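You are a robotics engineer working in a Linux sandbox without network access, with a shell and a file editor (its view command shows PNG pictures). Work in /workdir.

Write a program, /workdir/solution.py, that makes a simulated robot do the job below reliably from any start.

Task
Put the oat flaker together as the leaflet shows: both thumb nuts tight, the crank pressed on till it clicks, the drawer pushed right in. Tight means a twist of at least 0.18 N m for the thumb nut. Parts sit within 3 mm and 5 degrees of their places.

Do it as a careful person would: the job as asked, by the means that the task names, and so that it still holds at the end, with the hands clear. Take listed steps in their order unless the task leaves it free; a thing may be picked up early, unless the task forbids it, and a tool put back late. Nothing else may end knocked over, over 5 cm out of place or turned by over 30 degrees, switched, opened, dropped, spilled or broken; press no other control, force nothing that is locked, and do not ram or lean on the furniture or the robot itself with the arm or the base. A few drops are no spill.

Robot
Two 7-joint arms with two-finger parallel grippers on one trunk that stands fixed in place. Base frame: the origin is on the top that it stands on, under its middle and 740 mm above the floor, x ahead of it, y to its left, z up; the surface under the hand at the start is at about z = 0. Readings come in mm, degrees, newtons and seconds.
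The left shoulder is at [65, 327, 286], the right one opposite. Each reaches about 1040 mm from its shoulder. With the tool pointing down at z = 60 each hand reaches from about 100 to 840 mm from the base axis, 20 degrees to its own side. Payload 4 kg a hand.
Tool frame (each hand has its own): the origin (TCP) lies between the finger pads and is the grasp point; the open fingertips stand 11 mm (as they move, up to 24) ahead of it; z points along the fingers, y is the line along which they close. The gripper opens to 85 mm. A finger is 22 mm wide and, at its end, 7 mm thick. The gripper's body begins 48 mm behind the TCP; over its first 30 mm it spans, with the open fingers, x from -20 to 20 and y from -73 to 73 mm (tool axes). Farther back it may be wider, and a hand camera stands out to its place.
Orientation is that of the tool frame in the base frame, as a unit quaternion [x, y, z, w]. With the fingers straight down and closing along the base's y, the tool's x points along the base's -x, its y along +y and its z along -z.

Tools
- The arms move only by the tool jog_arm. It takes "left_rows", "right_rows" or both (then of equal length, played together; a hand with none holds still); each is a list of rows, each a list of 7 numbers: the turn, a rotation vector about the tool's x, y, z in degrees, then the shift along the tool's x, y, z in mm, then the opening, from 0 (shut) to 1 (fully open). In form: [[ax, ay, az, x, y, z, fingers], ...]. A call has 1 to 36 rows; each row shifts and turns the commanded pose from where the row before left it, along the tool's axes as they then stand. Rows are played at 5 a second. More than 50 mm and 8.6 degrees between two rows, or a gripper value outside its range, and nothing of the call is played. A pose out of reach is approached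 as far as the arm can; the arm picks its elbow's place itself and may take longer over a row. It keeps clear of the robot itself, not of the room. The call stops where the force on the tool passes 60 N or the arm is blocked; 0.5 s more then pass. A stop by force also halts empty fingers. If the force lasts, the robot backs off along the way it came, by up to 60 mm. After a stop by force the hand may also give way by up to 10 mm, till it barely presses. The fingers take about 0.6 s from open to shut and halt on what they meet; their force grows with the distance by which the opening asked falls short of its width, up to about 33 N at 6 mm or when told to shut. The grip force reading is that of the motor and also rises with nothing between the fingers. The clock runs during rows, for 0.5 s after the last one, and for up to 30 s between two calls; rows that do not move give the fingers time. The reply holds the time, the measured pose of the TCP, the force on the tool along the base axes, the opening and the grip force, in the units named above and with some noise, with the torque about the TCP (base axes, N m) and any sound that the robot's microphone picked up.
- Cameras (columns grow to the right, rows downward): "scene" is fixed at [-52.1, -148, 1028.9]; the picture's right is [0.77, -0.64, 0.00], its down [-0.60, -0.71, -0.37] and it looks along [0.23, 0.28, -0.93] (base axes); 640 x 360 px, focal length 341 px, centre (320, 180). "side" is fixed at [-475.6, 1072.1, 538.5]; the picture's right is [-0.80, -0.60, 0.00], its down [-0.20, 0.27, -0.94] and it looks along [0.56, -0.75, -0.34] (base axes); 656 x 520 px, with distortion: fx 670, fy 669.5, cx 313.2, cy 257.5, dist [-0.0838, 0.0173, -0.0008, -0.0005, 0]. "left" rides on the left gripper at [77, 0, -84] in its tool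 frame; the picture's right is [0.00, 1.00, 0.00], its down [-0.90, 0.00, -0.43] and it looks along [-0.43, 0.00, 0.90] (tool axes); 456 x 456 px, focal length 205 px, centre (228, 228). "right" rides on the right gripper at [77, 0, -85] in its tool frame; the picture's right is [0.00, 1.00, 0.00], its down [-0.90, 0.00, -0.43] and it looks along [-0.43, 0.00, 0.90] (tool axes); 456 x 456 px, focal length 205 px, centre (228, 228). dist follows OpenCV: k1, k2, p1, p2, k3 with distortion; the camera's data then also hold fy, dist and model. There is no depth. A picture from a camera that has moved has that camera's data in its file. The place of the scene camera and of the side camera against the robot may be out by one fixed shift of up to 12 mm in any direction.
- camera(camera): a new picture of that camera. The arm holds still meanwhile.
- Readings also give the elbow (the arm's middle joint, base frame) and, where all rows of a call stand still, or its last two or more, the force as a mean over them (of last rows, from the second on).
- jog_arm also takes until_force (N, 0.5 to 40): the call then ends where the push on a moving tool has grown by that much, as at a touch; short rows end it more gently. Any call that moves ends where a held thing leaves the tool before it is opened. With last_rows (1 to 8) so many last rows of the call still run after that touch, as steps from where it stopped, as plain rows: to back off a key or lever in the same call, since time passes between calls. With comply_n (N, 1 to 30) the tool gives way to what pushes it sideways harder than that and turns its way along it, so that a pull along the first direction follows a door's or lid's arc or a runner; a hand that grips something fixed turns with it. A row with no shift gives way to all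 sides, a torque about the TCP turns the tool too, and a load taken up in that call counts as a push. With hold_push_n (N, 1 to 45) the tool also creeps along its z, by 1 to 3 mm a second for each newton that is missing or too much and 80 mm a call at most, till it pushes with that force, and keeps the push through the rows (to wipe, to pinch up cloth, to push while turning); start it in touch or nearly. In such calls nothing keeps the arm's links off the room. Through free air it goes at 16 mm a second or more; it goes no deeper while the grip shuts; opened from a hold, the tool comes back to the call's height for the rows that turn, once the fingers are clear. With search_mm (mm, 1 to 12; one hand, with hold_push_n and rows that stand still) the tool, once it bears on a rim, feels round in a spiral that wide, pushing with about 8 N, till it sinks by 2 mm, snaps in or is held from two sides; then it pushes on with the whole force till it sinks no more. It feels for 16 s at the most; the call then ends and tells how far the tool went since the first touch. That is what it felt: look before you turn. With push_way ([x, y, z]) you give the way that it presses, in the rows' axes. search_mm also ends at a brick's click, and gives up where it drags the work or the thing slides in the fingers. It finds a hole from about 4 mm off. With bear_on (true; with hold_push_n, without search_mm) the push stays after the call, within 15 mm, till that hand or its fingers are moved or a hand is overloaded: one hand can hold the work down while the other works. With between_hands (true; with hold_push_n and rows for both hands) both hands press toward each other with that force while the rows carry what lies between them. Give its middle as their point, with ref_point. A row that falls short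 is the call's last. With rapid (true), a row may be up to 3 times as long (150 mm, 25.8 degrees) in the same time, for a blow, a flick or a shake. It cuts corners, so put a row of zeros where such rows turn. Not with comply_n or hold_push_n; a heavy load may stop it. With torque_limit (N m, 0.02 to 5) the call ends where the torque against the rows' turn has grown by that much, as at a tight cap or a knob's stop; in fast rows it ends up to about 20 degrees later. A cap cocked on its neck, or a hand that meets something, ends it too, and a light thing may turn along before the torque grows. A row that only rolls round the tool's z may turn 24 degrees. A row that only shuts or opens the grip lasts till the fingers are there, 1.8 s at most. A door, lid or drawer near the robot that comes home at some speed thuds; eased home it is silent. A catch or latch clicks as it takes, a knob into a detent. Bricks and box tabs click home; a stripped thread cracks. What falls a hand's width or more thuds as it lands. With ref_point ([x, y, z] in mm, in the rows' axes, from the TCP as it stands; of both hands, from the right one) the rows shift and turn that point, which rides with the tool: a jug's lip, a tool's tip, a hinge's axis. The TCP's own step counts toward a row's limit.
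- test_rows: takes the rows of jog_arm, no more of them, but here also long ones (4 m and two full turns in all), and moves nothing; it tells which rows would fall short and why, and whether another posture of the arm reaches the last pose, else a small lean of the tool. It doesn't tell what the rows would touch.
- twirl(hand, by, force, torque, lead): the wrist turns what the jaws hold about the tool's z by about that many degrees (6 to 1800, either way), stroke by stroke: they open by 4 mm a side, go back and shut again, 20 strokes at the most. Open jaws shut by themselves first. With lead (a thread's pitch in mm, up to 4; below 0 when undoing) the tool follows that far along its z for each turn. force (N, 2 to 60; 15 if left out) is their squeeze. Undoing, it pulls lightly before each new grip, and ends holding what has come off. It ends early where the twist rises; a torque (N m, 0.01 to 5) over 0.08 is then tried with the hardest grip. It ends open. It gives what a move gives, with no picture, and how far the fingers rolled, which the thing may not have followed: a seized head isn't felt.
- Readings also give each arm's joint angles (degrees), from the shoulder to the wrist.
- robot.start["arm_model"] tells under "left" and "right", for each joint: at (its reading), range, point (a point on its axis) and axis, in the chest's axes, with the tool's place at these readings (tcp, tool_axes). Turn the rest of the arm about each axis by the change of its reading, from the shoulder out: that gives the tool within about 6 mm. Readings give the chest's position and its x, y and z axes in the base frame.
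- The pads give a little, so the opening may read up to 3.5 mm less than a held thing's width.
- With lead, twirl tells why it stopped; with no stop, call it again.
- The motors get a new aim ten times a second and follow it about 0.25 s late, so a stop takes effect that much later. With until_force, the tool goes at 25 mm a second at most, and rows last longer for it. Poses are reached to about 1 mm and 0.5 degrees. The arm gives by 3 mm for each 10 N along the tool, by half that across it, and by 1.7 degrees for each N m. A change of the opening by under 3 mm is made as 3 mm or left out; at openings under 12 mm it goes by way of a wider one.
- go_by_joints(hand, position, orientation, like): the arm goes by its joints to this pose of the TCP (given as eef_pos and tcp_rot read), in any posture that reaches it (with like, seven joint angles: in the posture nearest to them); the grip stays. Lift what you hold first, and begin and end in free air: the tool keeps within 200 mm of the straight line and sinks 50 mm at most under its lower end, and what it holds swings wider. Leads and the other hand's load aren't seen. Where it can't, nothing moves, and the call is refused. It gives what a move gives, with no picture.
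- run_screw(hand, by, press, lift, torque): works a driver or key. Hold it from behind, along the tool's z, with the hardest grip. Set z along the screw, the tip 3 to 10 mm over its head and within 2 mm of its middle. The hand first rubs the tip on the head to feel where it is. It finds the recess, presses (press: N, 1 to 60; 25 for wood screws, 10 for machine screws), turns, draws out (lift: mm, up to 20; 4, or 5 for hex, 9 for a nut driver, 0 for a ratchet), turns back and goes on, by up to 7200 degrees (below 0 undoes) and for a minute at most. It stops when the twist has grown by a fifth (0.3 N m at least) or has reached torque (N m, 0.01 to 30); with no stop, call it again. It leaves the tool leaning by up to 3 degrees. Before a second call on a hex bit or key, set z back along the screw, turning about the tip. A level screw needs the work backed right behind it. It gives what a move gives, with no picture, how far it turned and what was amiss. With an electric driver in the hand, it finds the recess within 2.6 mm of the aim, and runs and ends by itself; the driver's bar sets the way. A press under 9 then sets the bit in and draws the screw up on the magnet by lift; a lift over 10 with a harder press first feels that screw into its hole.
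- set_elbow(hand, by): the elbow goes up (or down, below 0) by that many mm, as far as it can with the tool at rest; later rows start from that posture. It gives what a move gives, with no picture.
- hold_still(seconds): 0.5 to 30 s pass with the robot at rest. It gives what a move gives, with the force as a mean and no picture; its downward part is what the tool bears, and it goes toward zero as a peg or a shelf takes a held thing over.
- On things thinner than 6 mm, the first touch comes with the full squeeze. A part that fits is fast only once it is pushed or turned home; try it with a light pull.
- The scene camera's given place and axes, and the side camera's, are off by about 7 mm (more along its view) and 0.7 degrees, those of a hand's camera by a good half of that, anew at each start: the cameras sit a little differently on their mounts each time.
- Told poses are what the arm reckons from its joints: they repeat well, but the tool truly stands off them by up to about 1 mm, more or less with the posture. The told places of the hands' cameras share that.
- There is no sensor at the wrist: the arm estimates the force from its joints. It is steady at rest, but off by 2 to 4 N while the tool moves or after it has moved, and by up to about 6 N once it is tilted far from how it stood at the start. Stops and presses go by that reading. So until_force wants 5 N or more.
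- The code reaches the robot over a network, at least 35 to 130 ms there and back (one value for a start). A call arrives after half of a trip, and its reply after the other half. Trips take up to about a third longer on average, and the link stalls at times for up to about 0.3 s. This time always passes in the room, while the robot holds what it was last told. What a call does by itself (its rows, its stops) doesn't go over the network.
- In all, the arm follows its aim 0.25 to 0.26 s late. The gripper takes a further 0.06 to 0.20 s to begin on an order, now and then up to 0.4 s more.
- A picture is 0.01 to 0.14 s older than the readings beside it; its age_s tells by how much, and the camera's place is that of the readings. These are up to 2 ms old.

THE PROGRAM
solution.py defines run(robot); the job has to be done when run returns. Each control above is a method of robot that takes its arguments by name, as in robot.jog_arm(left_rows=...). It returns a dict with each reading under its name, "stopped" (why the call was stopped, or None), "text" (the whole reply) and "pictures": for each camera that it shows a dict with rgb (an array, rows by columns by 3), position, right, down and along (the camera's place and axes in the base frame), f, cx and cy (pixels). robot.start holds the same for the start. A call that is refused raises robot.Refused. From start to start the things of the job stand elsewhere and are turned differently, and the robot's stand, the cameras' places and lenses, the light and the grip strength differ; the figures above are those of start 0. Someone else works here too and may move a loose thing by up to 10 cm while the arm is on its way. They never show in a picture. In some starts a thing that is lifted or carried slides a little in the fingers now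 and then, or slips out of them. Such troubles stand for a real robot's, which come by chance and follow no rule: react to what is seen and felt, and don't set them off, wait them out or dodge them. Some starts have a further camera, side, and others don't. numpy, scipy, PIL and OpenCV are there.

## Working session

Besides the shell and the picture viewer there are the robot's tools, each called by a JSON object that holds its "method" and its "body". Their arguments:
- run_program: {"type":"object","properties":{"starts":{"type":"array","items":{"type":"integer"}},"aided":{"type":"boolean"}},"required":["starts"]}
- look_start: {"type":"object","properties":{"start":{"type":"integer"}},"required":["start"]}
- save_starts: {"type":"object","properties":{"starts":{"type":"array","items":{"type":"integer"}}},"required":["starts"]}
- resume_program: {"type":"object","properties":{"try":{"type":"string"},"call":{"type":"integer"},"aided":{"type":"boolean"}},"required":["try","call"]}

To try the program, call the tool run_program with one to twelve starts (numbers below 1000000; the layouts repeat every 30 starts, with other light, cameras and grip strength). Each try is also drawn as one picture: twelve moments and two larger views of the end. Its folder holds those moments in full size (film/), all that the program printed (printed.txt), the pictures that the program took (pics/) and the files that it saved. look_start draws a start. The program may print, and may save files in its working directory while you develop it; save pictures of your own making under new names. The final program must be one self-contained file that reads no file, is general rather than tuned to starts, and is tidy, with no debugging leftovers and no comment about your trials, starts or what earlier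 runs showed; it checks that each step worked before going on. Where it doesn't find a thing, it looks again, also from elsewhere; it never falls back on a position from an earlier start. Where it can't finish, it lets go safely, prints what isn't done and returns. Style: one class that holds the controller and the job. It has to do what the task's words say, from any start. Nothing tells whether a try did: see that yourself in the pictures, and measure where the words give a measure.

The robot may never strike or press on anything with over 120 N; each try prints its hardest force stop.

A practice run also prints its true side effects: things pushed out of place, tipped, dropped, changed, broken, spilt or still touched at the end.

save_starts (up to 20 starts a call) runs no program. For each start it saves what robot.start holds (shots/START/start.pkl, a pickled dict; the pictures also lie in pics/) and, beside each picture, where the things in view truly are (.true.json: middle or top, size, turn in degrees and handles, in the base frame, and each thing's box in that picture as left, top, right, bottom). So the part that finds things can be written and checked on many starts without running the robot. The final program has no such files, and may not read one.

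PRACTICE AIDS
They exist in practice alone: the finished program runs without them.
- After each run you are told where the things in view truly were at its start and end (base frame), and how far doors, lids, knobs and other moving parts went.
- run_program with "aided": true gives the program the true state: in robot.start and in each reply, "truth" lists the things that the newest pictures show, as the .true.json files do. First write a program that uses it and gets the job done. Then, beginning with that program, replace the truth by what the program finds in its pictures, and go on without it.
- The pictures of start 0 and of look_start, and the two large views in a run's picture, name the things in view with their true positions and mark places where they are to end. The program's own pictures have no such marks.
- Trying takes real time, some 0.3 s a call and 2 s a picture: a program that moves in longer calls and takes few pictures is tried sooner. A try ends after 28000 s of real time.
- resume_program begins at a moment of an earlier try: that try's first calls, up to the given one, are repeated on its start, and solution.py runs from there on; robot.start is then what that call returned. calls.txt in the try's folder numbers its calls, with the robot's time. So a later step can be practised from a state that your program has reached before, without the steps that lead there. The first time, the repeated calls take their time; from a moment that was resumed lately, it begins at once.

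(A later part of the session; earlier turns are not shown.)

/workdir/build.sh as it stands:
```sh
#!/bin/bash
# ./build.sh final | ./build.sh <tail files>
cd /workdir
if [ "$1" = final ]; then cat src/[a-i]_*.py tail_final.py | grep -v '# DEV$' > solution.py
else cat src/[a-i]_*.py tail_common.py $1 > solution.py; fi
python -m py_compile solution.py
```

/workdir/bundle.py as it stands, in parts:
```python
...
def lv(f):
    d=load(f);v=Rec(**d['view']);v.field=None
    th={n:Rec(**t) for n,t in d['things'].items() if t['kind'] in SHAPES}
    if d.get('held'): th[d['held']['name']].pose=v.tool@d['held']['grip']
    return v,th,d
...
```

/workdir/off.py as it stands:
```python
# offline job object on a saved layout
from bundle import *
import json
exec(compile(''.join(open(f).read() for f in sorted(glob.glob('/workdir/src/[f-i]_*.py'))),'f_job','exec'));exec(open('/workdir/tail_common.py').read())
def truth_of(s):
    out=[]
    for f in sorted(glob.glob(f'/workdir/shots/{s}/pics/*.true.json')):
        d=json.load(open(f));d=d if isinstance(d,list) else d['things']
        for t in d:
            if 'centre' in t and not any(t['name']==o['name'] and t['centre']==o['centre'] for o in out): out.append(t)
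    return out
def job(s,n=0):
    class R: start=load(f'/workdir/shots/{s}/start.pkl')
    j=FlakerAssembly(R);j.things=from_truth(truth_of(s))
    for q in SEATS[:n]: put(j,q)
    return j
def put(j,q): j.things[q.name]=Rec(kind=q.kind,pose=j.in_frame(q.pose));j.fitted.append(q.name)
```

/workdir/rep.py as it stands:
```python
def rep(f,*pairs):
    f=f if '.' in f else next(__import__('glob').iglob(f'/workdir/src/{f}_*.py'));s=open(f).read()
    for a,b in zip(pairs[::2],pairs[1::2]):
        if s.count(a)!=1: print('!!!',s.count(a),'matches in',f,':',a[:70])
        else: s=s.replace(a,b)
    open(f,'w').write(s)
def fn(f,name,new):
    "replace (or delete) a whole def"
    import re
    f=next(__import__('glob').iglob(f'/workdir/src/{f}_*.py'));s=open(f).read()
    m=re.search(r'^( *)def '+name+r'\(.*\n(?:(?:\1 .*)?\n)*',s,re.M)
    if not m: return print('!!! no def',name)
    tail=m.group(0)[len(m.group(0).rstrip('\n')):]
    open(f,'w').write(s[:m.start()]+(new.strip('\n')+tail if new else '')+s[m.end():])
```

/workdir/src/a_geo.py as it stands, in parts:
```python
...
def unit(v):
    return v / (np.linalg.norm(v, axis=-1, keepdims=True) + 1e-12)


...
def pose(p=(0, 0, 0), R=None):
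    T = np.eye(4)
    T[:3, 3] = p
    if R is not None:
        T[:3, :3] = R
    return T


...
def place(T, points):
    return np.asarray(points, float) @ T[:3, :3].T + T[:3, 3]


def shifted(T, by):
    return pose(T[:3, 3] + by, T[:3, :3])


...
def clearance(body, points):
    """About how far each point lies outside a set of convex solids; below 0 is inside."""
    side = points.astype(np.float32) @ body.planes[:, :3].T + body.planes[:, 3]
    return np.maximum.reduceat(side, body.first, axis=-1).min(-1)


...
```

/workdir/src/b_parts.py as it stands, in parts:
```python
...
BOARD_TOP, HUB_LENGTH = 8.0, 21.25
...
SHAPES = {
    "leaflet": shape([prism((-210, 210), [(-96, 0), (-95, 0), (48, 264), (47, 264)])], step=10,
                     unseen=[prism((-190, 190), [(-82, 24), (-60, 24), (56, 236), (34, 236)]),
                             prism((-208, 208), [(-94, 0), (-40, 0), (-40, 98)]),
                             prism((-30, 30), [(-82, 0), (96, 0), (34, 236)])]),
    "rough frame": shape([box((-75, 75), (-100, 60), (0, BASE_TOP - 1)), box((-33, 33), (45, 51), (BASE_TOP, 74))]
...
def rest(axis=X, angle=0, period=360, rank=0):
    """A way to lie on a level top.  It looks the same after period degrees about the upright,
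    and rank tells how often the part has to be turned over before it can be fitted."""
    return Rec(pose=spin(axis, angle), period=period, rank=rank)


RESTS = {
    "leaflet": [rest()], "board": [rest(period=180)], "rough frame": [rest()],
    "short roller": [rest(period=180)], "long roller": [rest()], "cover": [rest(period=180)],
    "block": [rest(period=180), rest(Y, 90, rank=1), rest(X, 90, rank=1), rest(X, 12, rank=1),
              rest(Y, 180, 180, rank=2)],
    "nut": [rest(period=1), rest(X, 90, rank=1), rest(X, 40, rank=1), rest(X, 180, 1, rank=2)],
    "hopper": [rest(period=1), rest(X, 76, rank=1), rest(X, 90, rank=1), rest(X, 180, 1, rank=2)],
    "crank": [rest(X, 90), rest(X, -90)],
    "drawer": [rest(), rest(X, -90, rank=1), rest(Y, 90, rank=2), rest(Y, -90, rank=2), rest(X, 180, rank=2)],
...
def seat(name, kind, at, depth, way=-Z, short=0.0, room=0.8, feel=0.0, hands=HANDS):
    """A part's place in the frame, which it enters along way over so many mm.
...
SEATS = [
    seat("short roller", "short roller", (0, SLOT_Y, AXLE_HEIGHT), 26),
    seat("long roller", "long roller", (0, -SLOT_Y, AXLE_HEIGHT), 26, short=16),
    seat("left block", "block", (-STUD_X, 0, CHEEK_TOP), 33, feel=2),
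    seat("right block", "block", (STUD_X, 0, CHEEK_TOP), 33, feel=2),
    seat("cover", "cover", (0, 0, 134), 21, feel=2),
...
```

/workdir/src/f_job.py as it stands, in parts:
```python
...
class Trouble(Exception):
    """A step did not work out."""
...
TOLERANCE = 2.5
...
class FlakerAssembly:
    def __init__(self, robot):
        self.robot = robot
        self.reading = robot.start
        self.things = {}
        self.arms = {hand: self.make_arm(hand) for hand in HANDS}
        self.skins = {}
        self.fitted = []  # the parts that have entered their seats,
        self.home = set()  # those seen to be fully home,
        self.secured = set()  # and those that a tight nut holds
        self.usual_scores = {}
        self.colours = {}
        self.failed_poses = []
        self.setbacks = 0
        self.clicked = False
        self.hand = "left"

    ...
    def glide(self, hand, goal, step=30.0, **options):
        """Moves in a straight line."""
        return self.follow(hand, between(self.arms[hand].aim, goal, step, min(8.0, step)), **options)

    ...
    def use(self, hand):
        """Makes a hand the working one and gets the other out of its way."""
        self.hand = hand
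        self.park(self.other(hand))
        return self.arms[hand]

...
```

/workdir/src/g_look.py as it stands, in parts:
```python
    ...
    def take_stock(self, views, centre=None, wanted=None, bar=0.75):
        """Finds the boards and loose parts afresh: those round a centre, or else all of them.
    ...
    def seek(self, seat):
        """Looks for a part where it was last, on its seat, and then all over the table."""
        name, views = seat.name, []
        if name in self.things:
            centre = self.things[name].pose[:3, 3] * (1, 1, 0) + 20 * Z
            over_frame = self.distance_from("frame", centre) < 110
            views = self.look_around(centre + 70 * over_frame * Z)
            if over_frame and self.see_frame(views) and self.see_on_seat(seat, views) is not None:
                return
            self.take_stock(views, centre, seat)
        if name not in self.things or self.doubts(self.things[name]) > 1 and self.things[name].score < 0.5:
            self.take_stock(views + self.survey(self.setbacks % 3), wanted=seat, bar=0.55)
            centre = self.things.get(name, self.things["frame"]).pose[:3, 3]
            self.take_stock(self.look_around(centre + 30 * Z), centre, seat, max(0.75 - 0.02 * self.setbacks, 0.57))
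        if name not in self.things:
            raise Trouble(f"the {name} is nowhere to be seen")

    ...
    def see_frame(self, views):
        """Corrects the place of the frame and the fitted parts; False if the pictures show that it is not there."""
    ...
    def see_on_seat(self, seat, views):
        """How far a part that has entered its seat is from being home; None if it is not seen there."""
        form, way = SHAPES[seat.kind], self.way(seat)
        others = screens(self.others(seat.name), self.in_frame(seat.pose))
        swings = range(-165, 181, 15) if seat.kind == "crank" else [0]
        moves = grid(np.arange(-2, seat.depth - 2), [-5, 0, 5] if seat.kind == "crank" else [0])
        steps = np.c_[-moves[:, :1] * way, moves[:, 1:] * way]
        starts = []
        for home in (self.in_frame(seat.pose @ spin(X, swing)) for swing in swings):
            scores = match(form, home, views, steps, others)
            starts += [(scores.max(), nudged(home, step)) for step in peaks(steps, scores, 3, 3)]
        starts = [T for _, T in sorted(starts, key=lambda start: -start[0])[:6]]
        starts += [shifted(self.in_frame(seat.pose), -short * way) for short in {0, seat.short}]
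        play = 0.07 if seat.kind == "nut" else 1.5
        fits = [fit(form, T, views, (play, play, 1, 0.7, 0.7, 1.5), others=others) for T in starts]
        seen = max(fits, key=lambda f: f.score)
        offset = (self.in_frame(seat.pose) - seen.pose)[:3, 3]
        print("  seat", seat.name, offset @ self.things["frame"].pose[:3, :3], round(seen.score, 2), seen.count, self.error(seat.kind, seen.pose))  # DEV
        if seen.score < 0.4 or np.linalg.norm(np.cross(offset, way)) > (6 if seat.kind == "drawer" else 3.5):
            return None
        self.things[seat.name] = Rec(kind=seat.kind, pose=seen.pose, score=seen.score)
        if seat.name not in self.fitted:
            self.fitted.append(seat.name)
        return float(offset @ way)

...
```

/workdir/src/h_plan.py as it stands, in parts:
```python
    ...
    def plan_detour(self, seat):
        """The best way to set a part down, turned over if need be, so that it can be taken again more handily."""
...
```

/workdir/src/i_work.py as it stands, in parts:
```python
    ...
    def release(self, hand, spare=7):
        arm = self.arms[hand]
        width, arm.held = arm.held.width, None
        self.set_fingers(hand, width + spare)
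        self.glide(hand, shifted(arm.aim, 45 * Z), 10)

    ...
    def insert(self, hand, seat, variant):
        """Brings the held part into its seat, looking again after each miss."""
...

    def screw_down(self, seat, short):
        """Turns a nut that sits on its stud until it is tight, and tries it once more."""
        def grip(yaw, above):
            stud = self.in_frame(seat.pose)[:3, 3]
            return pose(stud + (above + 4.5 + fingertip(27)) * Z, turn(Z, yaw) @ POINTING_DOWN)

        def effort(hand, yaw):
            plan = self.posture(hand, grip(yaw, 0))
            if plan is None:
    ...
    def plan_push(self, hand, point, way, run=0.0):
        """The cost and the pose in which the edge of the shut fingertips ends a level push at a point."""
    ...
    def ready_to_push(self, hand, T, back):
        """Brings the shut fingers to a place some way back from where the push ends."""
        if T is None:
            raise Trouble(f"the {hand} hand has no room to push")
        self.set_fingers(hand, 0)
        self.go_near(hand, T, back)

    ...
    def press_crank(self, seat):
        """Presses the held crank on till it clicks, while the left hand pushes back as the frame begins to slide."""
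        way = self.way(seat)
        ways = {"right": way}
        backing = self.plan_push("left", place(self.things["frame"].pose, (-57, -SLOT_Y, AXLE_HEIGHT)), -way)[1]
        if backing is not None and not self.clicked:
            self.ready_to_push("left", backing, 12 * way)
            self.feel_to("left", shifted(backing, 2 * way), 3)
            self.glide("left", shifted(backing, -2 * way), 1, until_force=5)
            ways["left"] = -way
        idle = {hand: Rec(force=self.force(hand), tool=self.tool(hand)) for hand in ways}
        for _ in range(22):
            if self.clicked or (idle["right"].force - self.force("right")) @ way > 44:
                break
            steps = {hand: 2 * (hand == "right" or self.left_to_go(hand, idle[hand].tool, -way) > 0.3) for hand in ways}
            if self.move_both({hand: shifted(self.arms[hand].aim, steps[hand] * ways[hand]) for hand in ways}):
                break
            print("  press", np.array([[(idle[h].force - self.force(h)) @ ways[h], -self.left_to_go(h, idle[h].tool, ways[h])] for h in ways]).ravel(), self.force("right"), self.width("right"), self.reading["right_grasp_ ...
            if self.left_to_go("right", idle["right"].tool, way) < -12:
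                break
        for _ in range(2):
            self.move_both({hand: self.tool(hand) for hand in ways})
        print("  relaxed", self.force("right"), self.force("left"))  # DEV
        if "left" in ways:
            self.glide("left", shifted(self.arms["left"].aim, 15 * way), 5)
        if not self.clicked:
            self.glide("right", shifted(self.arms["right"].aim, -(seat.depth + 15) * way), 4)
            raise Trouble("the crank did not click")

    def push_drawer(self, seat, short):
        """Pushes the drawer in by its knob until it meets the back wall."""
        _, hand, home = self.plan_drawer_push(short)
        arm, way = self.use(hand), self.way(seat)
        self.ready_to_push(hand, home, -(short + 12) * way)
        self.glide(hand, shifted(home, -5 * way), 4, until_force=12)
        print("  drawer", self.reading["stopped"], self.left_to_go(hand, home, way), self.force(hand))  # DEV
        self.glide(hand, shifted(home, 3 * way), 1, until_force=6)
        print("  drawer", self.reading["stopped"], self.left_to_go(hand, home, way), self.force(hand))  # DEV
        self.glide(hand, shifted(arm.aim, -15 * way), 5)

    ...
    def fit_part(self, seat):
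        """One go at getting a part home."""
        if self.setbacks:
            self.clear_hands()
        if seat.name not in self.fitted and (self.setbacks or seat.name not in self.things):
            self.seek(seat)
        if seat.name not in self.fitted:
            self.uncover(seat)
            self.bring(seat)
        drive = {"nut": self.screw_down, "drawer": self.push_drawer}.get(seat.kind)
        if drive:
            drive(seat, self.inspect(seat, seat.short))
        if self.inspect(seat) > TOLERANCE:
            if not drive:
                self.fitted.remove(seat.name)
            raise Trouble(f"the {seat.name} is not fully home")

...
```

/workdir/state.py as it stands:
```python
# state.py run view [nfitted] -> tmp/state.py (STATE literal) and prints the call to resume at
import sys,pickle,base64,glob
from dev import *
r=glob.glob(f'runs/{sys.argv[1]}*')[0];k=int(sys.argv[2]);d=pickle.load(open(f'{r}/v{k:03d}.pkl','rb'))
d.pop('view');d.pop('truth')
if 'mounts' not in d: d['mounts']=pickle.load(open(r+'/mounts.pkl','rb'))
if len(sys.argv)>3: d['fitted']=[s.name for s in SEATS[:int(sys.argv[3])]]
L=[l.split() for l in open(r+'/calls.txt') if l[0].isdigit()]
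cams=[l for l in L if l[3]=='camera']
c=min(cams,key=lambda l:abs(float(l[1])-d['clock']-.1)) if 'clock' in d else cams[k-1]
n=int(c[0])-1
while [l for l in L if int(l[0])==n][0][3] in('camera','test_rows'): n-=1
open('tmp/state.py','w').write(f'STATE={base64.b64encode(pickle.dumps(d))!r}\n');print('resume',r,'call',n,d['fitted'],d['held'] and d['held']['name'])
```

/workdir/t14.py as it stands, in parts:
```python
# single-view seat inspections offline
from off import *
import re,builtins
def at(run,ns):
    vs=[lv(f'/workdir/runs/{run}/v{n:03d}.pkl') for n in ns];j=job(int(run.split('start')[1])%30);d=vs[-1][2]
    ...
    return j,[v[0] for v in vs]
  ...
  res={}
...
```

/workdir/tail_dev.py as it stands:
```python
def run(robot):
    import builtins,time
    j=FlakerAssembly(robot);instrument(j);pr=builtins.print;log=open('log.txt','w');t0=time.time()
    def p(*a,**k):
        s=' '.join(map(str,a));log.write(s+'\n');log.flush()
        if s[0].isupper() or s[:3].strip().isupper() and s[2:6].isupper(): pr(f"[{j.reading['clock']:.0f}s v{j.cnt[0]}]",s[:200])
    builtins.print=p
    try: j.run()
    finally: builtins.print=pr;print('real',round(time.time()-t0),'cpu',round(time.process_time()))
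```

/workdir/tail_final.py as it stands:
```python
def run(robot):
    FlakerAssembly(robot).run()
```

```bash
cd /workdir && cat > tmp/p.py <<'E'
import sys;sys.path.insert(0,'/workdir')
from rep import *
rep('g','''            if over_frame and self.see_frame(views) and self.see_on_seat(seat, views) is not None:
                return
''','''            short = self.see_on_seat(seat, views) if over_frame and self.see_frame(views) else None
            if short is not None:
                if short <= TOLERANCE or self.drive(seat):
                    self.fitted.append(name)
                return
''','''        if seat.name not in self.fitted:
            self.fitted.append(seat.name)
        return float(offset @ way)''','''        return float(offset @ way)''')
rep('i','''                self.clicked = False
''','''                self.clicked &= seat.kind != "crank"
''',
'''    def screw_down(self, seat, short):''','''    def drive(self, seat):
        """The step that gets a part home once it has entered its seat, if it needs one."""
        steps = {"nut": self.screw_down, "drawer": self.push_drawer, "crank": None if self.clicked else self.push_crank}
        return steps.get(seat.kind)

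    def screw_down(self, seat, short):''',
'''"""Presses the held crank on till it clicks, while the left hand pushes back as the frame begins to slide."""''',
'''"""Presses the crank on till it clicks, while the left hand pushes back as the frame begins to slide."""''',
'''    def push_drawer(self, seat, short):''','''    def push_crank(self, seat, short):
        """Presses home, with the shut fingertips, a crank that hangs on its shaft without having clicked."""
        arm, way = self.use("right"), self.way(seat)
        touch = self.plan_push("right", place(self.things[seat.name].pose, HUB_LENGTH * X), way)[1]
        self.ready_to_push("right", touch, -12 * way)
        self.glide("right", shifted(touch, (short + 3) * way), 2, until_force=7)
        self.press_crank(seat)
        self.glide("right", shifted(arm.aim, -15 * way), 5)

    def push_drawer(self, seat, short):''',
'''        drive = {"nut": self.screw_down, "drawer": self.push_drawer}.get(seat.kind)
''','''        drive = self.drive(seat)
''',
'''            if not drive:
                self.fitted.remove(seat.name)
''','''            if not drive and seat.kind != "crank":
                self.fitted.remove(seat.name)
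''')
E
python tmp/p.py; grep -n "seat right nut\|plan hopper\|seat hopper" runs/041_start221/log.txt; cat > tmp/force.py <<'E'
_sos=FlakerAssembly.see_on_seat;_n=[0]
def _s(self,seat,views):
    r=_sos(self,seat,views)
    if seat.name=='hopper' and _n[0]<3 and r is not None: _n[0]+=1;return 5.0
    return r
FlakerAssembly.see_on_seat=_s
_pc=FlakerAssembly.press_crank;_m=[0]
def _p(self,seat):
    if self.arms['right'].held and _m[0]<3:
        _m[0]+=1;a=self.arms['right'];self.glide('right',shifted(a.aim,-3.5*self.way(seat)),2);self.release('right');raise Trouble('forced: let go before the click')
    return _pc(self,seat)
FlakerAssembly.press_crank=_p
E
```

```text
101:  seat right nut [-0.01  0.04 -6.72] 0.8 144 [v73] err [-1.2 -0.6 -1. ] tilt 1.5/0
109:  seat right nut [ 0.01  0.01 -0.23] 0.73 143 [v75] err [-1.4 -0.5  0. ] tilt 1.0/0
110:== plan hopper [('left', 0.2, 0), None] 890.3
119:  seat hopper [-0.2  -0.16 -0.29] 0.82 262 [v80] err [ 0.3 -0.2  0.3] tilt 0.0/0
155:  seat hopper [ 0.57 -0.07 -0.49] 0.78 288 [v101] err [-0.5 -0.2  0.1] tilt 0.2/0
```

```bash
cd /workdir && cat > tmp/p.py <<'E'
import sys;sys.path.insert(0,'/workdir')
from rep import *
rep('i','''        steps = {"nut": self.screw_down, "drawer": self.push_drawer, "crank": None if self.clicked else self.push_crank}
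        return steps.get(seat.kind)
''','''        return {"nut": self.screw_down, "crank": self.push_crank, "drawer": self.push_drawer}.get(seat.kind)
''',
'''        """Presses home, with the shut fingertips, a crank that hangs on its shaft without having clicked."""
''','''        """Presses the hanging crank home with the shut fingertips, if it has not clicked or still stands out."""
        if self.clicked and short < 0.7 * TOLERANCE:
            return
''',
'''            if not drive and seat.kind != "crank":''','''            if not drive:''')
E
python tmp/p.py; python state.py 041_start221 75; echo 'UNSEEN=0;STOP="drawer"'>>tmp/state.py; ./build.sh 'tmp/state.py tmp/res.py tmp/force.py tail_dev.py'
```

```text
resume runs/041_start221 call 310 ['short roller', 'long roller', 'left block', 'right block', 'cover', 'left nut', 'right nut'] None
```

{"method": "resume_program", "body": {"try": "041_start221", "call": 310, "aided": true}}

```text
start 221: the program ran to its end; ended at 2905 s after 970 calls; force stops 0; side effects: none; picture: runs/042_start221/film.png
truly, at the start (base frame, mm): oat flaker frame middle [260.0, 183.0, 78.0], turned -84.0 degrees; short roller middle [331.0, 470.0, 28.0], turned -2.0 degrees; long roller middle [270.0, 457.0, 28.0], turned -2.0 degrees; bearing block middle [220.0, 350.0, 23.0], turned -92.0 degrees; bearing block middle [370.0, 294.0, 15.0], turned -89.0 degrees; roller cover middle [209.0, 464.0, 21.0], turned -92.0 degrees; oat hopper middle [285.0, 24.0, 39.0], turned -147.0 degrees; oat drawer middle [207.0, -272.0, 31.0], turned -178.0 degrees; thumb nut middle [199.0, -162.0, 17.0], turned -88.0 degrees; thumb nut middle [259.0, -160.0, 17.0], turned -88.0 degrees; flaker crank middle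 [308.0, -272.0, 19.0], turned -94.0 degrees; oat flaker leaflet middle [540.0, 320.0, 133.0], turned -89.0 degrees; roller board middle [270.0, 427.0, 16.0], turned -92.0 degrees; hopper board middle [261.0, -235.0, 9.0], turned -88.0 degrees
truly, at the end (base frame, mm): oat flaker frame middle [260.0, 183.0, 78.0], turned -84.0 degrees; short roller middle [299.0, 188.0, 100.0], turned 6.0 degrees; long roller middle [263.0, 171.0, 100.0], turned 6.0 degrees; bearing block middle [276.0, 227.0, 119.0], turned -84.0 degrees; bearing block middle [285.0, 144.0, 119.0], turned -84.0 degrees; roller cover middle [281.0, 185.0, 137.0], turned 96.0 degrees; oat hopper middle [280.0, 185.0, 171.0], turned -114.0 degrees; oat drawer middle [303.0, -288.0, 31.0], turned -177.0 degrees; thumb nut middle [276.0, 227.0, 148.0], turned -156.0 degrees; thumb nut middle [285.0, 143.0, 148.0], turned -127.0 degrees; flaker crank middle [271.0, 11.0, 26.0], turned -127.0 degrees; roller board middle [269.0, 427.0, 16.0], turned -92.0 degrees
[940s v9] Setback with the hopper: the hopper is not fully home
[1011s v22] Setback with the crank: forced: let go before the click
[1142s v33] Setback with the crank: forced: let go before the click
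[1272s v44] Setback with the crank: forced: let go before the click
[1446s v62] Setback with the crank: the crank is nowhere to be seen
[1554s v78] Setback with the crank: the crank is nowhere to be seen
[1639s v94] Setback with the crank: the crank is nowhere to be seen
[1785s v110] Setback with the crank: the crank is nowhere to be seen
[1916s v126] Setback with the crank: the fingers missed the crank
[1968s v130] Setback with the crank: the left hand met something
[2161s v150] Setback with the crank: there is no way to take hold of the crank
[2310s v170] Setback with the crank: the crank is nowhere to be seen
[2422s v187] Setback with the crank: the crank is not where it was
[2607s v207] Setback with the crank: there is no way to take hold of the crank
[2778s v229] Setback with the crank: the fingers missed the crank
[2884s v249] Setback with the crank: the crank is nowhere to be seen
[2884s v249] Stopped: the crank could not be fitted. Not done: crank, drawer.
real 3582 cpu 565
```

```bash
cd /workdir; grep -v "twirl\|  press\|  frame\|  held\|stock [od]" runs/042_start221/log.txt | cut -c1-170 | head -70; python - <<'E'
from off import *
for n in (26,37,48):
    v,th,d=lv(f'runs/042_start221/v{n:03d}.pkl');print([t for t in d['truth'] if t['name']=='flaker crank'])
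E
python ov.py tmp/m.png 4 0.9 raw runs/042_start221/v04[5-8].pkl
```

```text
== plan hopper [('left', 0.2, 0), None] 890.3
  lying hopper [-0.9  -0.36 -0.33  0.12  0.12  3.04] 0.81 of 0.65 [v2] err [-0.3 -0.5  0.2] tilt 0.3/0
picked hopper left lean 0 width 56.0 [ 31.7  34.9 -30.6 116.8  30.2  36.   18.5]
  insert left 0.5 off [ 0.79 -0.06  0.53] [-2.3  0.5  0.9] True
  seat hopper [-0.19 -1.02 -0.27] 0.84 263 [v5] err [ 0.3 -0.5  0.2] tilt 0.1/0
  seat hopper [ 0.29 -1.15 -0.14] 0.79 972 [v9] err [ 0.1  0.1 -0.1] tilt 0.1/0
Setback with the hopper: the hopper is not fully home
  seat hopper [ 0.18 -1.1   0.09] 0.8 1233 [v13] err [ 0.1  0.1 -0.3] tilt 0.1/0
== plan hopper [('left', 0.0, 0), None] 952.0
  lying hopper [ 0.16 -0.11  0.53  0.1  -0.17 -2.98] 0.92 of 0.8 [v15] err [ 0.2 -0.1  0.2] tilt 0.3/0
picked hopper left lean 0 width 58.1 [-10.9   4.8 -46.3 124.5   4.6  52.1  45.8]
  insert left 0.2 off [0.48 0.22 0.18] [-1.3  0.1  2.9] True
  seat hopper [-0.14 -0.15 -0.25] 0.85 261 [v18] err [ 0.3 -0.4  0.1] tilt 0.1/0
== plan crank [('right', 2.3, 20), None] 975.2
  lying crank [ 0.07  0.69  0.12 -0.16 -0.02 -0.21] 0.69 of 0.69 [v20] err [-1.7 -0.5  0.6] tilt 89.7/90
picked crank right lean 20 width 4.9 [ -0.9  38.4 -17.4 122.2  10.1  40.8 157.9]
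  insert left 14.2 off [  1.36 -14.15  -0.7 ] [-0.1 -1.4 -2.2] True
  search: stopped in row 3 (right hand): it sank and bears again, or is held from two sides; the commanded pose is now the measured one [-0.04  0.15  0.1  -1.23  0.58 -0.
  sound ['heard: thud'] thud
Setback with the crank: forced: let go before the click
  seat crank [ 1.22 -0.72 -0.24] 0.16 865 [v26] err [-19.3 -12.1  52.7] tilt 88.9/90
  stock crank 0.68 [v26] err [-0.3  0.4  0.1] tilt 87.2/90
== plan crank [None, ('left', 3.6, -20)] 1039.5
  lying crank [-0.11 -0.66  0.27 -0.58 -0.55 -0.93] 0.65 of 0.68 [v28] err [-0.5  0.4  0. ] tilt 88.0/90
picked crank left lean -20 width 22.0 [ 26.4  45.9 -28.  109.   18.1  49.3 -32. ]
== plan crank [('right', 1.2, 20), None] 1094.8
  lying crank [-0.31 -0.79 -0.81  0.03 -0.49  0.16] 0.73 of 0.68 [v31] err [-1.2 -1.  -1.1] tilt 90.2/90
picked crank right lean 20 width 4.9 [ 78.4  40.1  37.3 133.7  64.3 -17.2 -87.8]
  insert left -0.1 off [0.   0.14 0.04] [ 0.  -6.5 -1.2] False
  sound ['heard: thud'] thud
Setback with the crank: forced: let go before the click
  seat crank [3.09 0.25 0.71] 0.22 883 [v37] err [100.1   2.5  60.8] tilt 89.8/90
  stock crank 0.64 [v37] err [-0.4 -0.1 -0.8] tilt 90.7/90
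== plan crank [None, ('left', 2.2, -20)] 1177.2
  lying crank [-0.09 -0.44  0.32  0.66  0.01 -0.29] 0.73 of 0.64 [v39] err [-0.7 -0.3 -0.8] tilt 90.7/90
picked crank left lean -20 width 4.9 [ 61.   38.2  -8.7 119.4  19.1  43.8   4. ]
== plan crank [('right', 1.3, 20), None] 1234.3
  lying crank [-1.53 -0.87 -0.76  0.15  0.19  0.45] 0.74 of 0.64 [v42] err [-1.7 -1.5 -0.8] tilt 90.2/90
picked crank right lean 20 width 4.9 [ 18.6  47.8 -24.9 102.6  -0.8  40.2 113.7]
  insert left -0.5 off [ 0.57  0.55 -0.27] [-2.2 -5.6 -1.9] False
Setback with the crank: forced: let go before the click
  seat crank [ 3.39 -2.27  0.58] 0.24 863 [v48] err [24.1 83.6 51.6] tilt 90.2/17
  stock crank 0.37 [v48] err [  66.  -167.    -4.5] tilt 90.5/17
  stock crank 0.35 [v60] err [-81.4 442.2  -9.1] tilt 90.5/17
  stock crank 0.32 [v62] err [-78.8 442.1  -5.8] tilt 104.1/17
Setback with the crank: the crank is nowhere to be seen
  stock crank 0.36 [v74] err [ 381.4 -491.4  -27.3] tilt 106.1/17
  stock crank 0.36 [v78] err [ 525.7 -278.2   -6.7] tilt 89.8/17
Setback with the crank: the crank is nowhere to be seen
  stock crank 0.33 [v90] err [ 69.2 315.1 -16.6] tilt 90.3/17
  stock crank 0.3 [v94] err [-70.4 202.7 126.6] tilt 89.8/17
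Setback with the crank: the crank is nowhere to be seen
  stock crank 0.34 [v106] err [-81.  449.5  -8.5] tilt 90.3/17
  stock crank 0.28 [v110] err [-87.5 502.5 -16.6] tilt 90.6/17
Setback with the crank: the crank is nowhere to be seen
  stock crank 0.33 [v122] err [-81.4 404.1 -12.7] tilt 103.4/17
  stock crank 0.35 [v124] err [-81.9 401.3 -13.9] tilt 103.7/17
== plan crank [None, ('left', 9.1, -20)] 1873.5
  lying crank [-3.32  0.49  0.7   0.1   0.41 -1.72] 0.34 of 0.35 [v126] err [-84.4 400.8 -13.4] tilt 104.1/17
picked crank left lean -20 width 0.0 [-25.1  36.6  25.3 140.9 -30.2  33.9 -10.7]
Setback with the crank: the fingers missed the crank
  stock crank 0.44 [v128] err [ 51.1 505.5  -9.4] tilt 90.4/17
== plan crank [None, ('left', 1.8, 0)] 1929.0
  lying crank [ 3.56  6.35 -0.03  0.24  0.    0.21] 0.58 of 0.44 [v130] err [ 54.8 512.   -9.6] tilt 90.6/17
Setback with the crank: the left hand met something
  stock crank 0.22 [v134] err [ 81.  355.8 -16. ] tilt 90.0/17
  stock crank 0.33 [v146] err [ -91.7 -212.2   -7.7] tilt 90.4/17
  stock crank 0.4 [v150] err [  68.3 -308.   -16.6] tilt 116.7/17
== plan crank [None, None] 2161.2
Setback with the crank: there is no way to take hold of the crank
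[{'name': 'flaker crank', 'centre': [292.0, 101.0, 18.0], 'size': [22.0, 82.0, 66.0], 'yaw': -123.0, 'tilt': 90, 'foot_top_z': [-2.0, 38.0]}]
[{'name': 'flaker crank', 'centre': [195.0, 92.0, 19.0], 'size': [22.0, 82.0, 66.0], 'yaw': -89.0, 'tilt': 90, 'foot_top_z': [-3.0, 40.0]}]
[{'name': 'flaker crank', 'centre': [271.0, 11.0, 26.0], 'size': [22.0, 82.0, 66.0], 'yaw': -127.0, 'tilt': 17, 'foot_top_z': [-18.0, 70.0]}]
```

View /workdir/tmp/m.png

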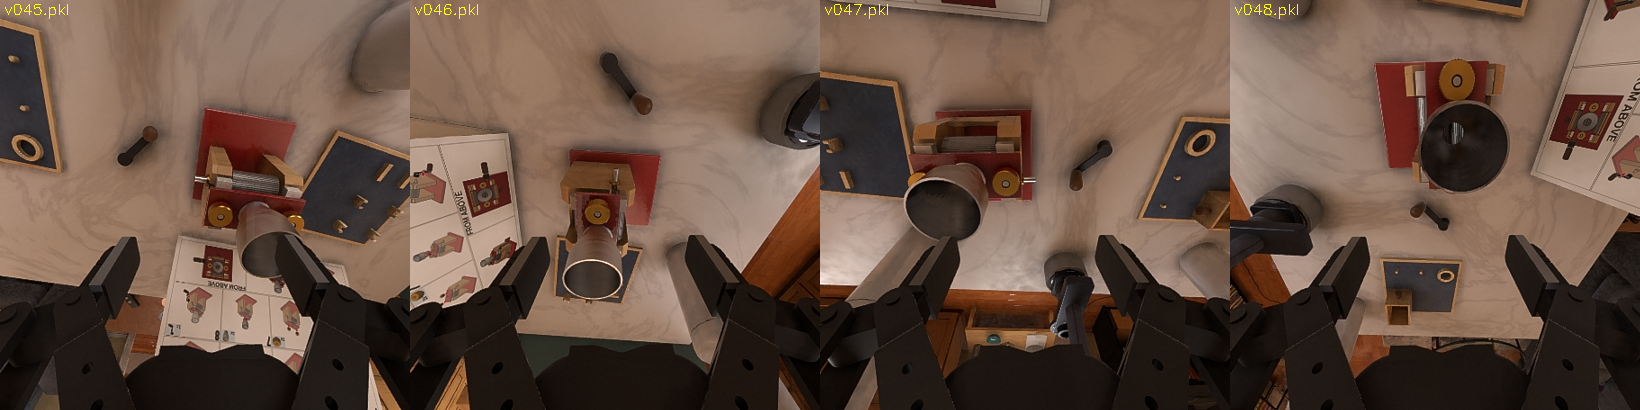

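```bash
cd /workdir && cat > tmp/st.py <<'E'
import sys;sys.path.insert(0,'/workdir')
from off import *
rng=np.random.default_rng(0)
for kind in ('short roller','long roller','block','cover','nut','hopper','crank','drawer'):
    f=SHAPES[kind];C=f.corners;P=rng.uniform(C.min(0),C.max(0),(200000,3));d=clearance(f.body,P)
    com=P[(d<0)&((d>-2) if kind=='hopper' else True)].mean(0)
    H=C[ConvexHull(C).vertices]-com
    U=unit(rng.normal(size=(3000,3)));h=lambda U:-(U@H.T).min(-1)
    for it in range(900):
        V=unit(U[:,None]+rng.normal(size=(len(U),6,3))*(0.03 if it<700 else 0.004));hv=h(V);b=hv.argmin(1);i=np.arange(len(U))
        ok=hv[i,b]<h(U);U[ok]=V[i,b][ok]
    if kind in('nut','hopper'): U=np.c_[np.hypot(U[:,0],U[:,1]),0*U[:,0],U[:,2]]
    elif 'roller' in kind: U=np.c_[U[:,0],0*U[:,0],np.hypot(U[:,1],U[:,2])]
    elif kind in('block','cover'): U[:,:2]=abs(U[:,:2])
    out=[]
    while len(U):
        m=U@U[0]>0.99;out.append((m.sum()/30,U[m].mean(0).round(2).tolist()));U=U[~m]
    print(kind,[(round(float(p)),u) for p,u in sorted(out,reverse=True) if p>0.5],'HAVE',[l.pose[2,:3].round(2).tolist() for l in RESTS[kind]])
E
timeout 550 python tmp/st.py
```

```text
short roller [(100, [-0.0, 0.0, 1.0])] HAVE [[0.0, 0.0, 1.0]]
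long roller [(100, [-0.0, 0.0, 1.0])] HAVE [[0.0, 0.0, 1.0]]
block [(60, [1.0, 0.0, 0.0]), (24, [0.0, 0.0, -1.0]), (8, [0.0, 0.0, 1.0]), (5, [0.0, 0.83, 0.56]), (3, [0.0, 1.0, 0.0])] HAVE [[0.0, 0.0, 1.0], [-1.0, 0.0, 0.0], [0.0, 1.0, 0.0], [0.0, 0.21, 0.98], [-0.0, 0.0, -1.0]]
cover [(47, [0.0, 0.0, 1.0]), (46, [0.0, 0.0, -1.0]), (6, [0.0, 1.0, 0.0]), (1, [1.0, 0.0, 0.0])] HAVE [[0.0, 0.0, 1.0]]
nut [(38, [1.0, 0.0, -0.02]), (28, [0.0, 0.0, -1.0]), (22, [0.69, 0.0, 0.73]), (11, [0.0, 0.0, 1.0])] HAVE [[0.0, 0.0, 1.0], [0.0, 1.0, 0.0], [0.0, 0.64, 0.77], [0.0, 0.0, -1.0]]
hopper [(86, [0.97, 0.0, 0.23]), (12, [0.0, 0.0, -1.0]), (2, [0.0, 0.0, 1.0])] HAVE [[0.0, 0.0, 1.0], [0.0, 0.97, 0.24], [0.0, 1.0, 0.0], [0.0, 0.0, -1.0]]
crank [(44, [0.0, 1.0, -0.0]), (43, [0.0, -1.0, -0.0]), (9, [0.95, -0.0, 0.3]), (2, [-0.82, -0.11, -0.56]), (1, [-0.82, 0.11, -0.56])] HAVE [[0.0, 1.0, 0.0], [0.0, -1.0, 0.0]]
drawer [(32, [0.0, 0.0, 1.0]), (23, [-0.0, 0.0, -1.0]), (19, [1.0, 0.0, 0.0]), (18, [-1.0, 0.0, 0.0]), (7, [0.0, -1.0, 0.0])] HAVE [[0.0, 0.0, 1.0], [0.0, -1.0, 0.0], [-1.0, 0.0, 0.0], [1.0, 0.0, 0.0], [0.0, 0.0, -1.0]]
```

```bash
cd /workdir && cat > tmp/p.py <<'E'
import sys;sys.path.insert(0,'/workdir')
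from rep import *
rep('b','''    "crank": [rest(X, 90), rest(X, -90)],''','''    "crank": [rest(X, 90), rest(X, -90), rest(Y, -72.5, rank=1)],''',
'''              rest(Y, 180, 180, rank=2)],''','''              rest(X, 56, rank=1), rest(Y, 180, 180, rank=2)],''')
E
python tmp/p.py; cat > tmp/s.py <<'E'
import sys;sys.path.insert(0,'/workdir')
from t14 import *
j,vs=at('042_start221',[45,46,47,48]);j.setbacks=3;j.usual_scores={t.kind:0.65 for t in j.things.values()}
c=j.things['crank'].pose[:3,3]*(1,1,0)+20*Z
j.take_stock(vs,c,SEATS[8]);print(j.things.get('crank'))
o=j.plan_detour(SEATS[8]);print(o and (o.cost,o.hand,o.grasp.lean,o.grasp.width))
E
(timeout 500 python tmp/s.py | tail -12) & timeout 560 python mc.py 1 5 crank:2 block:4; wait
```

```text
  stock crank 0.73 
namespace(pose=array([[ -0.24,  -0.59,   0.77, 301.9 ],
       [  0.18,  -0.8 ,  -0.57, -12.49],
       [  0.96,   0.  ,   0.3 ,   3.37],
       [  0.  ,   0.  ,   0.  ,   1.  ]]), score=0.7299091607208945, count=976, kind='crank')
(np.float64(11.449863842704932), 'left', -30, 22)
crank 2 0/5  70s
block 4 0/5  2s
```

```bash
cd /workdir && head -3 runs/042_start221/calls.txt; cat > tmp/force.py <<'E'
_sos=FlakerAssembly.see_on_seat;_n=[0]
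def _s(self,seat,views):
    r=_sos(self,seat,views)
    if seat.name=='crank' and _n[0]<1 and r is not None: _n[0]+=1;return 2.4
    return r
FlakerAssembly.see_on_seat=_s
E
python state.py 042_start221 48; echo 'UNSEEN=0;STOP="none"'>>tmp/state.py; ./build.sh 'tmp/state.py tmp/res.py tmp/force.py tail_dev.py'
```

```text
1 0.1 s test_rows
2 7.1 s jog_arm
3 7.2 s test_rows
resume runs/042_start221 call 537 ['short roller', 'long roller', 'left block', 'right block', 'cover', 'left nut', 'right nut', 'hopper'] None
```

{"method": "resume_program", "body": {"try": "042_start221", "call": 537, "aided": true}}

```text
start 221: the program ran to its end; ended at 1705 s after 193 calls; force stops 0; side effects: none; picture: runs/043_start221/film.png
truly, at the start (base frame, mm): oat flaker frame middle [260.0, 183.0, 78.0], turned -84.0 degrees; short roller middle [331.0, 470.0, 28.0], turned -2.0 degrees; long roller middle [270.0, 457.0, 28.0], turned -2.0 degrees; bearing block middle [220.0, 350.0, 23.0], turned -92.0 degrees; bearing block middle [370.0, 294.0, 15.0], turned -89.0 degrees; roller cover middle [209.0, 464.0, 21.0], turned -92.0 degrees; oat hopper middle [285.0, 24.0, 39.0], turned -147.0 degrees; oat drawer middle [207.0, -272.0, 31.0], turned -178.0 degrees; thumb nut middle [199.0, -162.0, 17.0], turned -88.0 degrees; thumb nut middle [259.0, -160.0, 17.0], turned -88.0 degrees; flaker crank middle [308.0, -272.0, 19.0], turned -94.0 degrees; oat flaker leaflet middle [540.0, 320.0, 133.0], turned -89.0 degrees; roller board middle [270.0, 427.0, 16.0], turned -92.0 degrees; hopper board middle [261.0, -235.0, 9.0], turned -88.0 degrees
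truly, at the end (base frame, mm): oat flaker frame middle [261.0, 184.0, 78.0], turned -84.0 degrees; long roller middle [264.0, 171.0, 100.0], turned -174.0 degrees; bearing block middle [276.0, 228.0, 119.0], turned -83.0 degrees; bearing block middle [286.0, 145.0, 119.0], turned -84.0 degrees; roller cover middle [281.0, 186.0, 137.0], turned 96.0 degrees; oat hopper middle [281.0, 186.0, 171.0], turned -114.0 degrees; oat drawer middle [268.0, 185.0, 37.0], turned -84.0 degrees; thumb nut middle [276.0, 228.0, 148.0], turned -156.0 degrees; thumb nut middle [285.0, 144.0, 148.0], turned -127.0 degrees; flaker crank middle [272.0, 91.0, 70.0], turned 6.0 degrees; roller board middle [269.0, 427.0, 16.0], turned -92.0 degrees
[1303s v0] Setback with the crank: there is no way to take hold of the crank
[1695s v32] The oat flaker is assembled.
real 972 cpu 82
```

```bash
cd /workdir; grep -v "twirl\|  press\|  frame\|  held\|stock [od]" runs/043_start221/log.txt | cut -c1-150; ./build.sh final; python lint.py; awk 'length>120' solution.py; cp solution.py tmp/final_v2.py; diff tmp/final_v1.py solution.py
```

```text
== plan crank [None, None] 1302.8
Setback with the crank: there is no way to take hold of the crank
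  seat crank [ 2.7  -0.68  0.08] 0.23 858 [v4] err [23.2 83.3 51.8] tilt 90.4/17
  stock crank 0.72 [v4] err [-0.  -0.4 -0. ] tilt 17.1/17
== plan crank [None, ('left', 11.5, -30)] 1345.8
  lying crank [ 0.01 -0.2  -0.26 -0.16 -0.27  0.43] 0.71 of 0.72 [v6] err [-0.3 -0.8 -0.5] tilt 17.4/17
picked crank left lean -30 width 22.0 [ 92.   42.3   7.1 119.7  43.2  41.   -3.4]
== plan crank [('right', 1.4, 20), None] 1400.0
  lying crank [-2.18  0.79 -0.79  0.18 -0.34 -0.56] 0.75 of 0.72 [v9] err [-1.5  0.1 -1.1] tilt 90.1/90
picked crank right lean 20 width 4.9 [ 18.7  40.6 -15.  118.4  -9.3   4.1  39.9]
  insert left 14.5 off [  3.56 -14.25   0.6 ] [-1.  -1.  -2.6] True
  search: stopped in row 3 (right hand): it sank and bears again, or is held from two sides; the commanded pose is now the measured one [-0.44  1.15  
  sound ['heard: snap'] snap
  relaxed [ 0.2 -3.4 -3.6] [-3.2  0.   2.4]
  seat crank [ 0.9  -0.06  1.02] 0.72 892 [v15] err [-0.4 -1.  -1.4] tilt 89.9/90
  relaxed [-2.7 -1.3 -3.2] [-1.   1.7 -0.3]
  seat crank [ 1.12 -0.4   0.8 ] 0.73 888 [v19] err [-0.  -0.8 -1.6] tilt 90.0/90
== plan drawer [('right', 4.1, -30), None] 1553.7
  lying drawer [ 1.26 -0.69 -0.41 -0.38 -0.21  0.  ] 0.71 of 0.7 [v21] err [-0.1 -1.2 -0.4] tilt 0.5/0
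picked drawer right lean -30 width 61.9 [ 34.8  40.5 -32.8 137.4  46.4  48.7 -18.6]
  insert left 52.4 off [-52.08  -5.88   0.7 ] [ 0.6 -1.7 -3.3] False
  seat drawer [ 0.   53.15  0.04] 0.76 1153 [v27] err [-0.1 -0.6 -0.5] tilt 0.7/0
  drawer None 5.003761072645756 [-0.9  0.1 -1.8]
  drawer None -0.3748023887030817 [-5.2 -2.  -0.9]
  seat drawer [-0.64  0.21 -1.09] 0.72 739 [v31] err [-0.1 -1.   0.4] tilt 0.5/0
  seat hopper [ 0.62  0.11 -0.47] 0.77 286 [v32] err [-0.5  0.7  0.1] tilt 0.1/0
The oat flaker is assembled.
unused def __init__
unused method __init__
316c316
<               rest(Y, 180, 180, rank=2)],
---
>               rest(X, 56, rank=1), rest(Y, 180, 180, rank=2)],
319c319
<     "crank": [rest(X, 90), rest(X, -90)],
---
>     "crank": [rest(X, 90), rest(X, -90), rest(Y, -72.5, rank=1)],
910c910
< MOST_GOES = 10
---
> MOST_GOES = 15
1339c1339,1342
<             if over_frame and self.see_frame(views) and self.see_on_seat(seat, views) is not None:
---
>             short = self.see_on_seat(seat, views) if over_frame and self.see_frame(views) else None
>             if short is not None:
>                 if short <= TOLERANCE or self.drive(seat):
>                     self.fitted.append(name)
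1345c1348
<             self.take_stock(self.look_around(centre + 30 * Z), centre, seat, 0.75 - 0.02 * self.setbacks)
---
>             self.take_stock(self.look_around(centre + 30 * Z), centre, seat, max(0.75 - 0.02 * self.setbacks, 0.57))
1423,1424d1425
<         if seat.name not in self.fitted:
<             self.fitted.append(seat.name)
1767c1768
<                 self.clicked = False
---
>                 self.clicked &= seat.kind != "crank"
1778a1780,1783
>     def drive(self, seat):
>         """The step that gets a part home once it has entered its seat, if it needs one."""
>         return {"nut": self.screw_down, "crank": self.push_crank, "drawer": self.push_drawer}.get(seat.kind)
> 
1848c1853
<         """Presses the held crank on till it clicks, while the left hand pushes back as the frame begins to slide."""
---
>         """Presses the crank on till it clicks, while the left hand pushes back as the frame begins to slide."""
1873a1879,1889
>     def push_crank(self, seat, short):
>         """Presses the hanging crank home with the shut fingertips, if it has not clicked or still stands out."""
>         if self.clicked and short < 0.7 * TOLERANCE:
>             return
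>         arm, way = self.use("right"), self.way(seat)
>         touch = self.plan_push("right", place(self.things[seat.name].pose, HUB_LENGTH * X), way)[1]
>         self.ready_to_push("right", touch, -12 * way)
>         self.glide("right", shifted(touch, (short + 3) * way), 2, until_force=7)
>         self.press_crank(seat)
>         self.glide("right", shifted(arm.aim, -15 * way), 5)
> 
1904c1920
<         drive = {"nut": self.screw_down, "drawer": self.push_drawer}.get(seat.kind)
---
>         drive = self.drive(seat)
```

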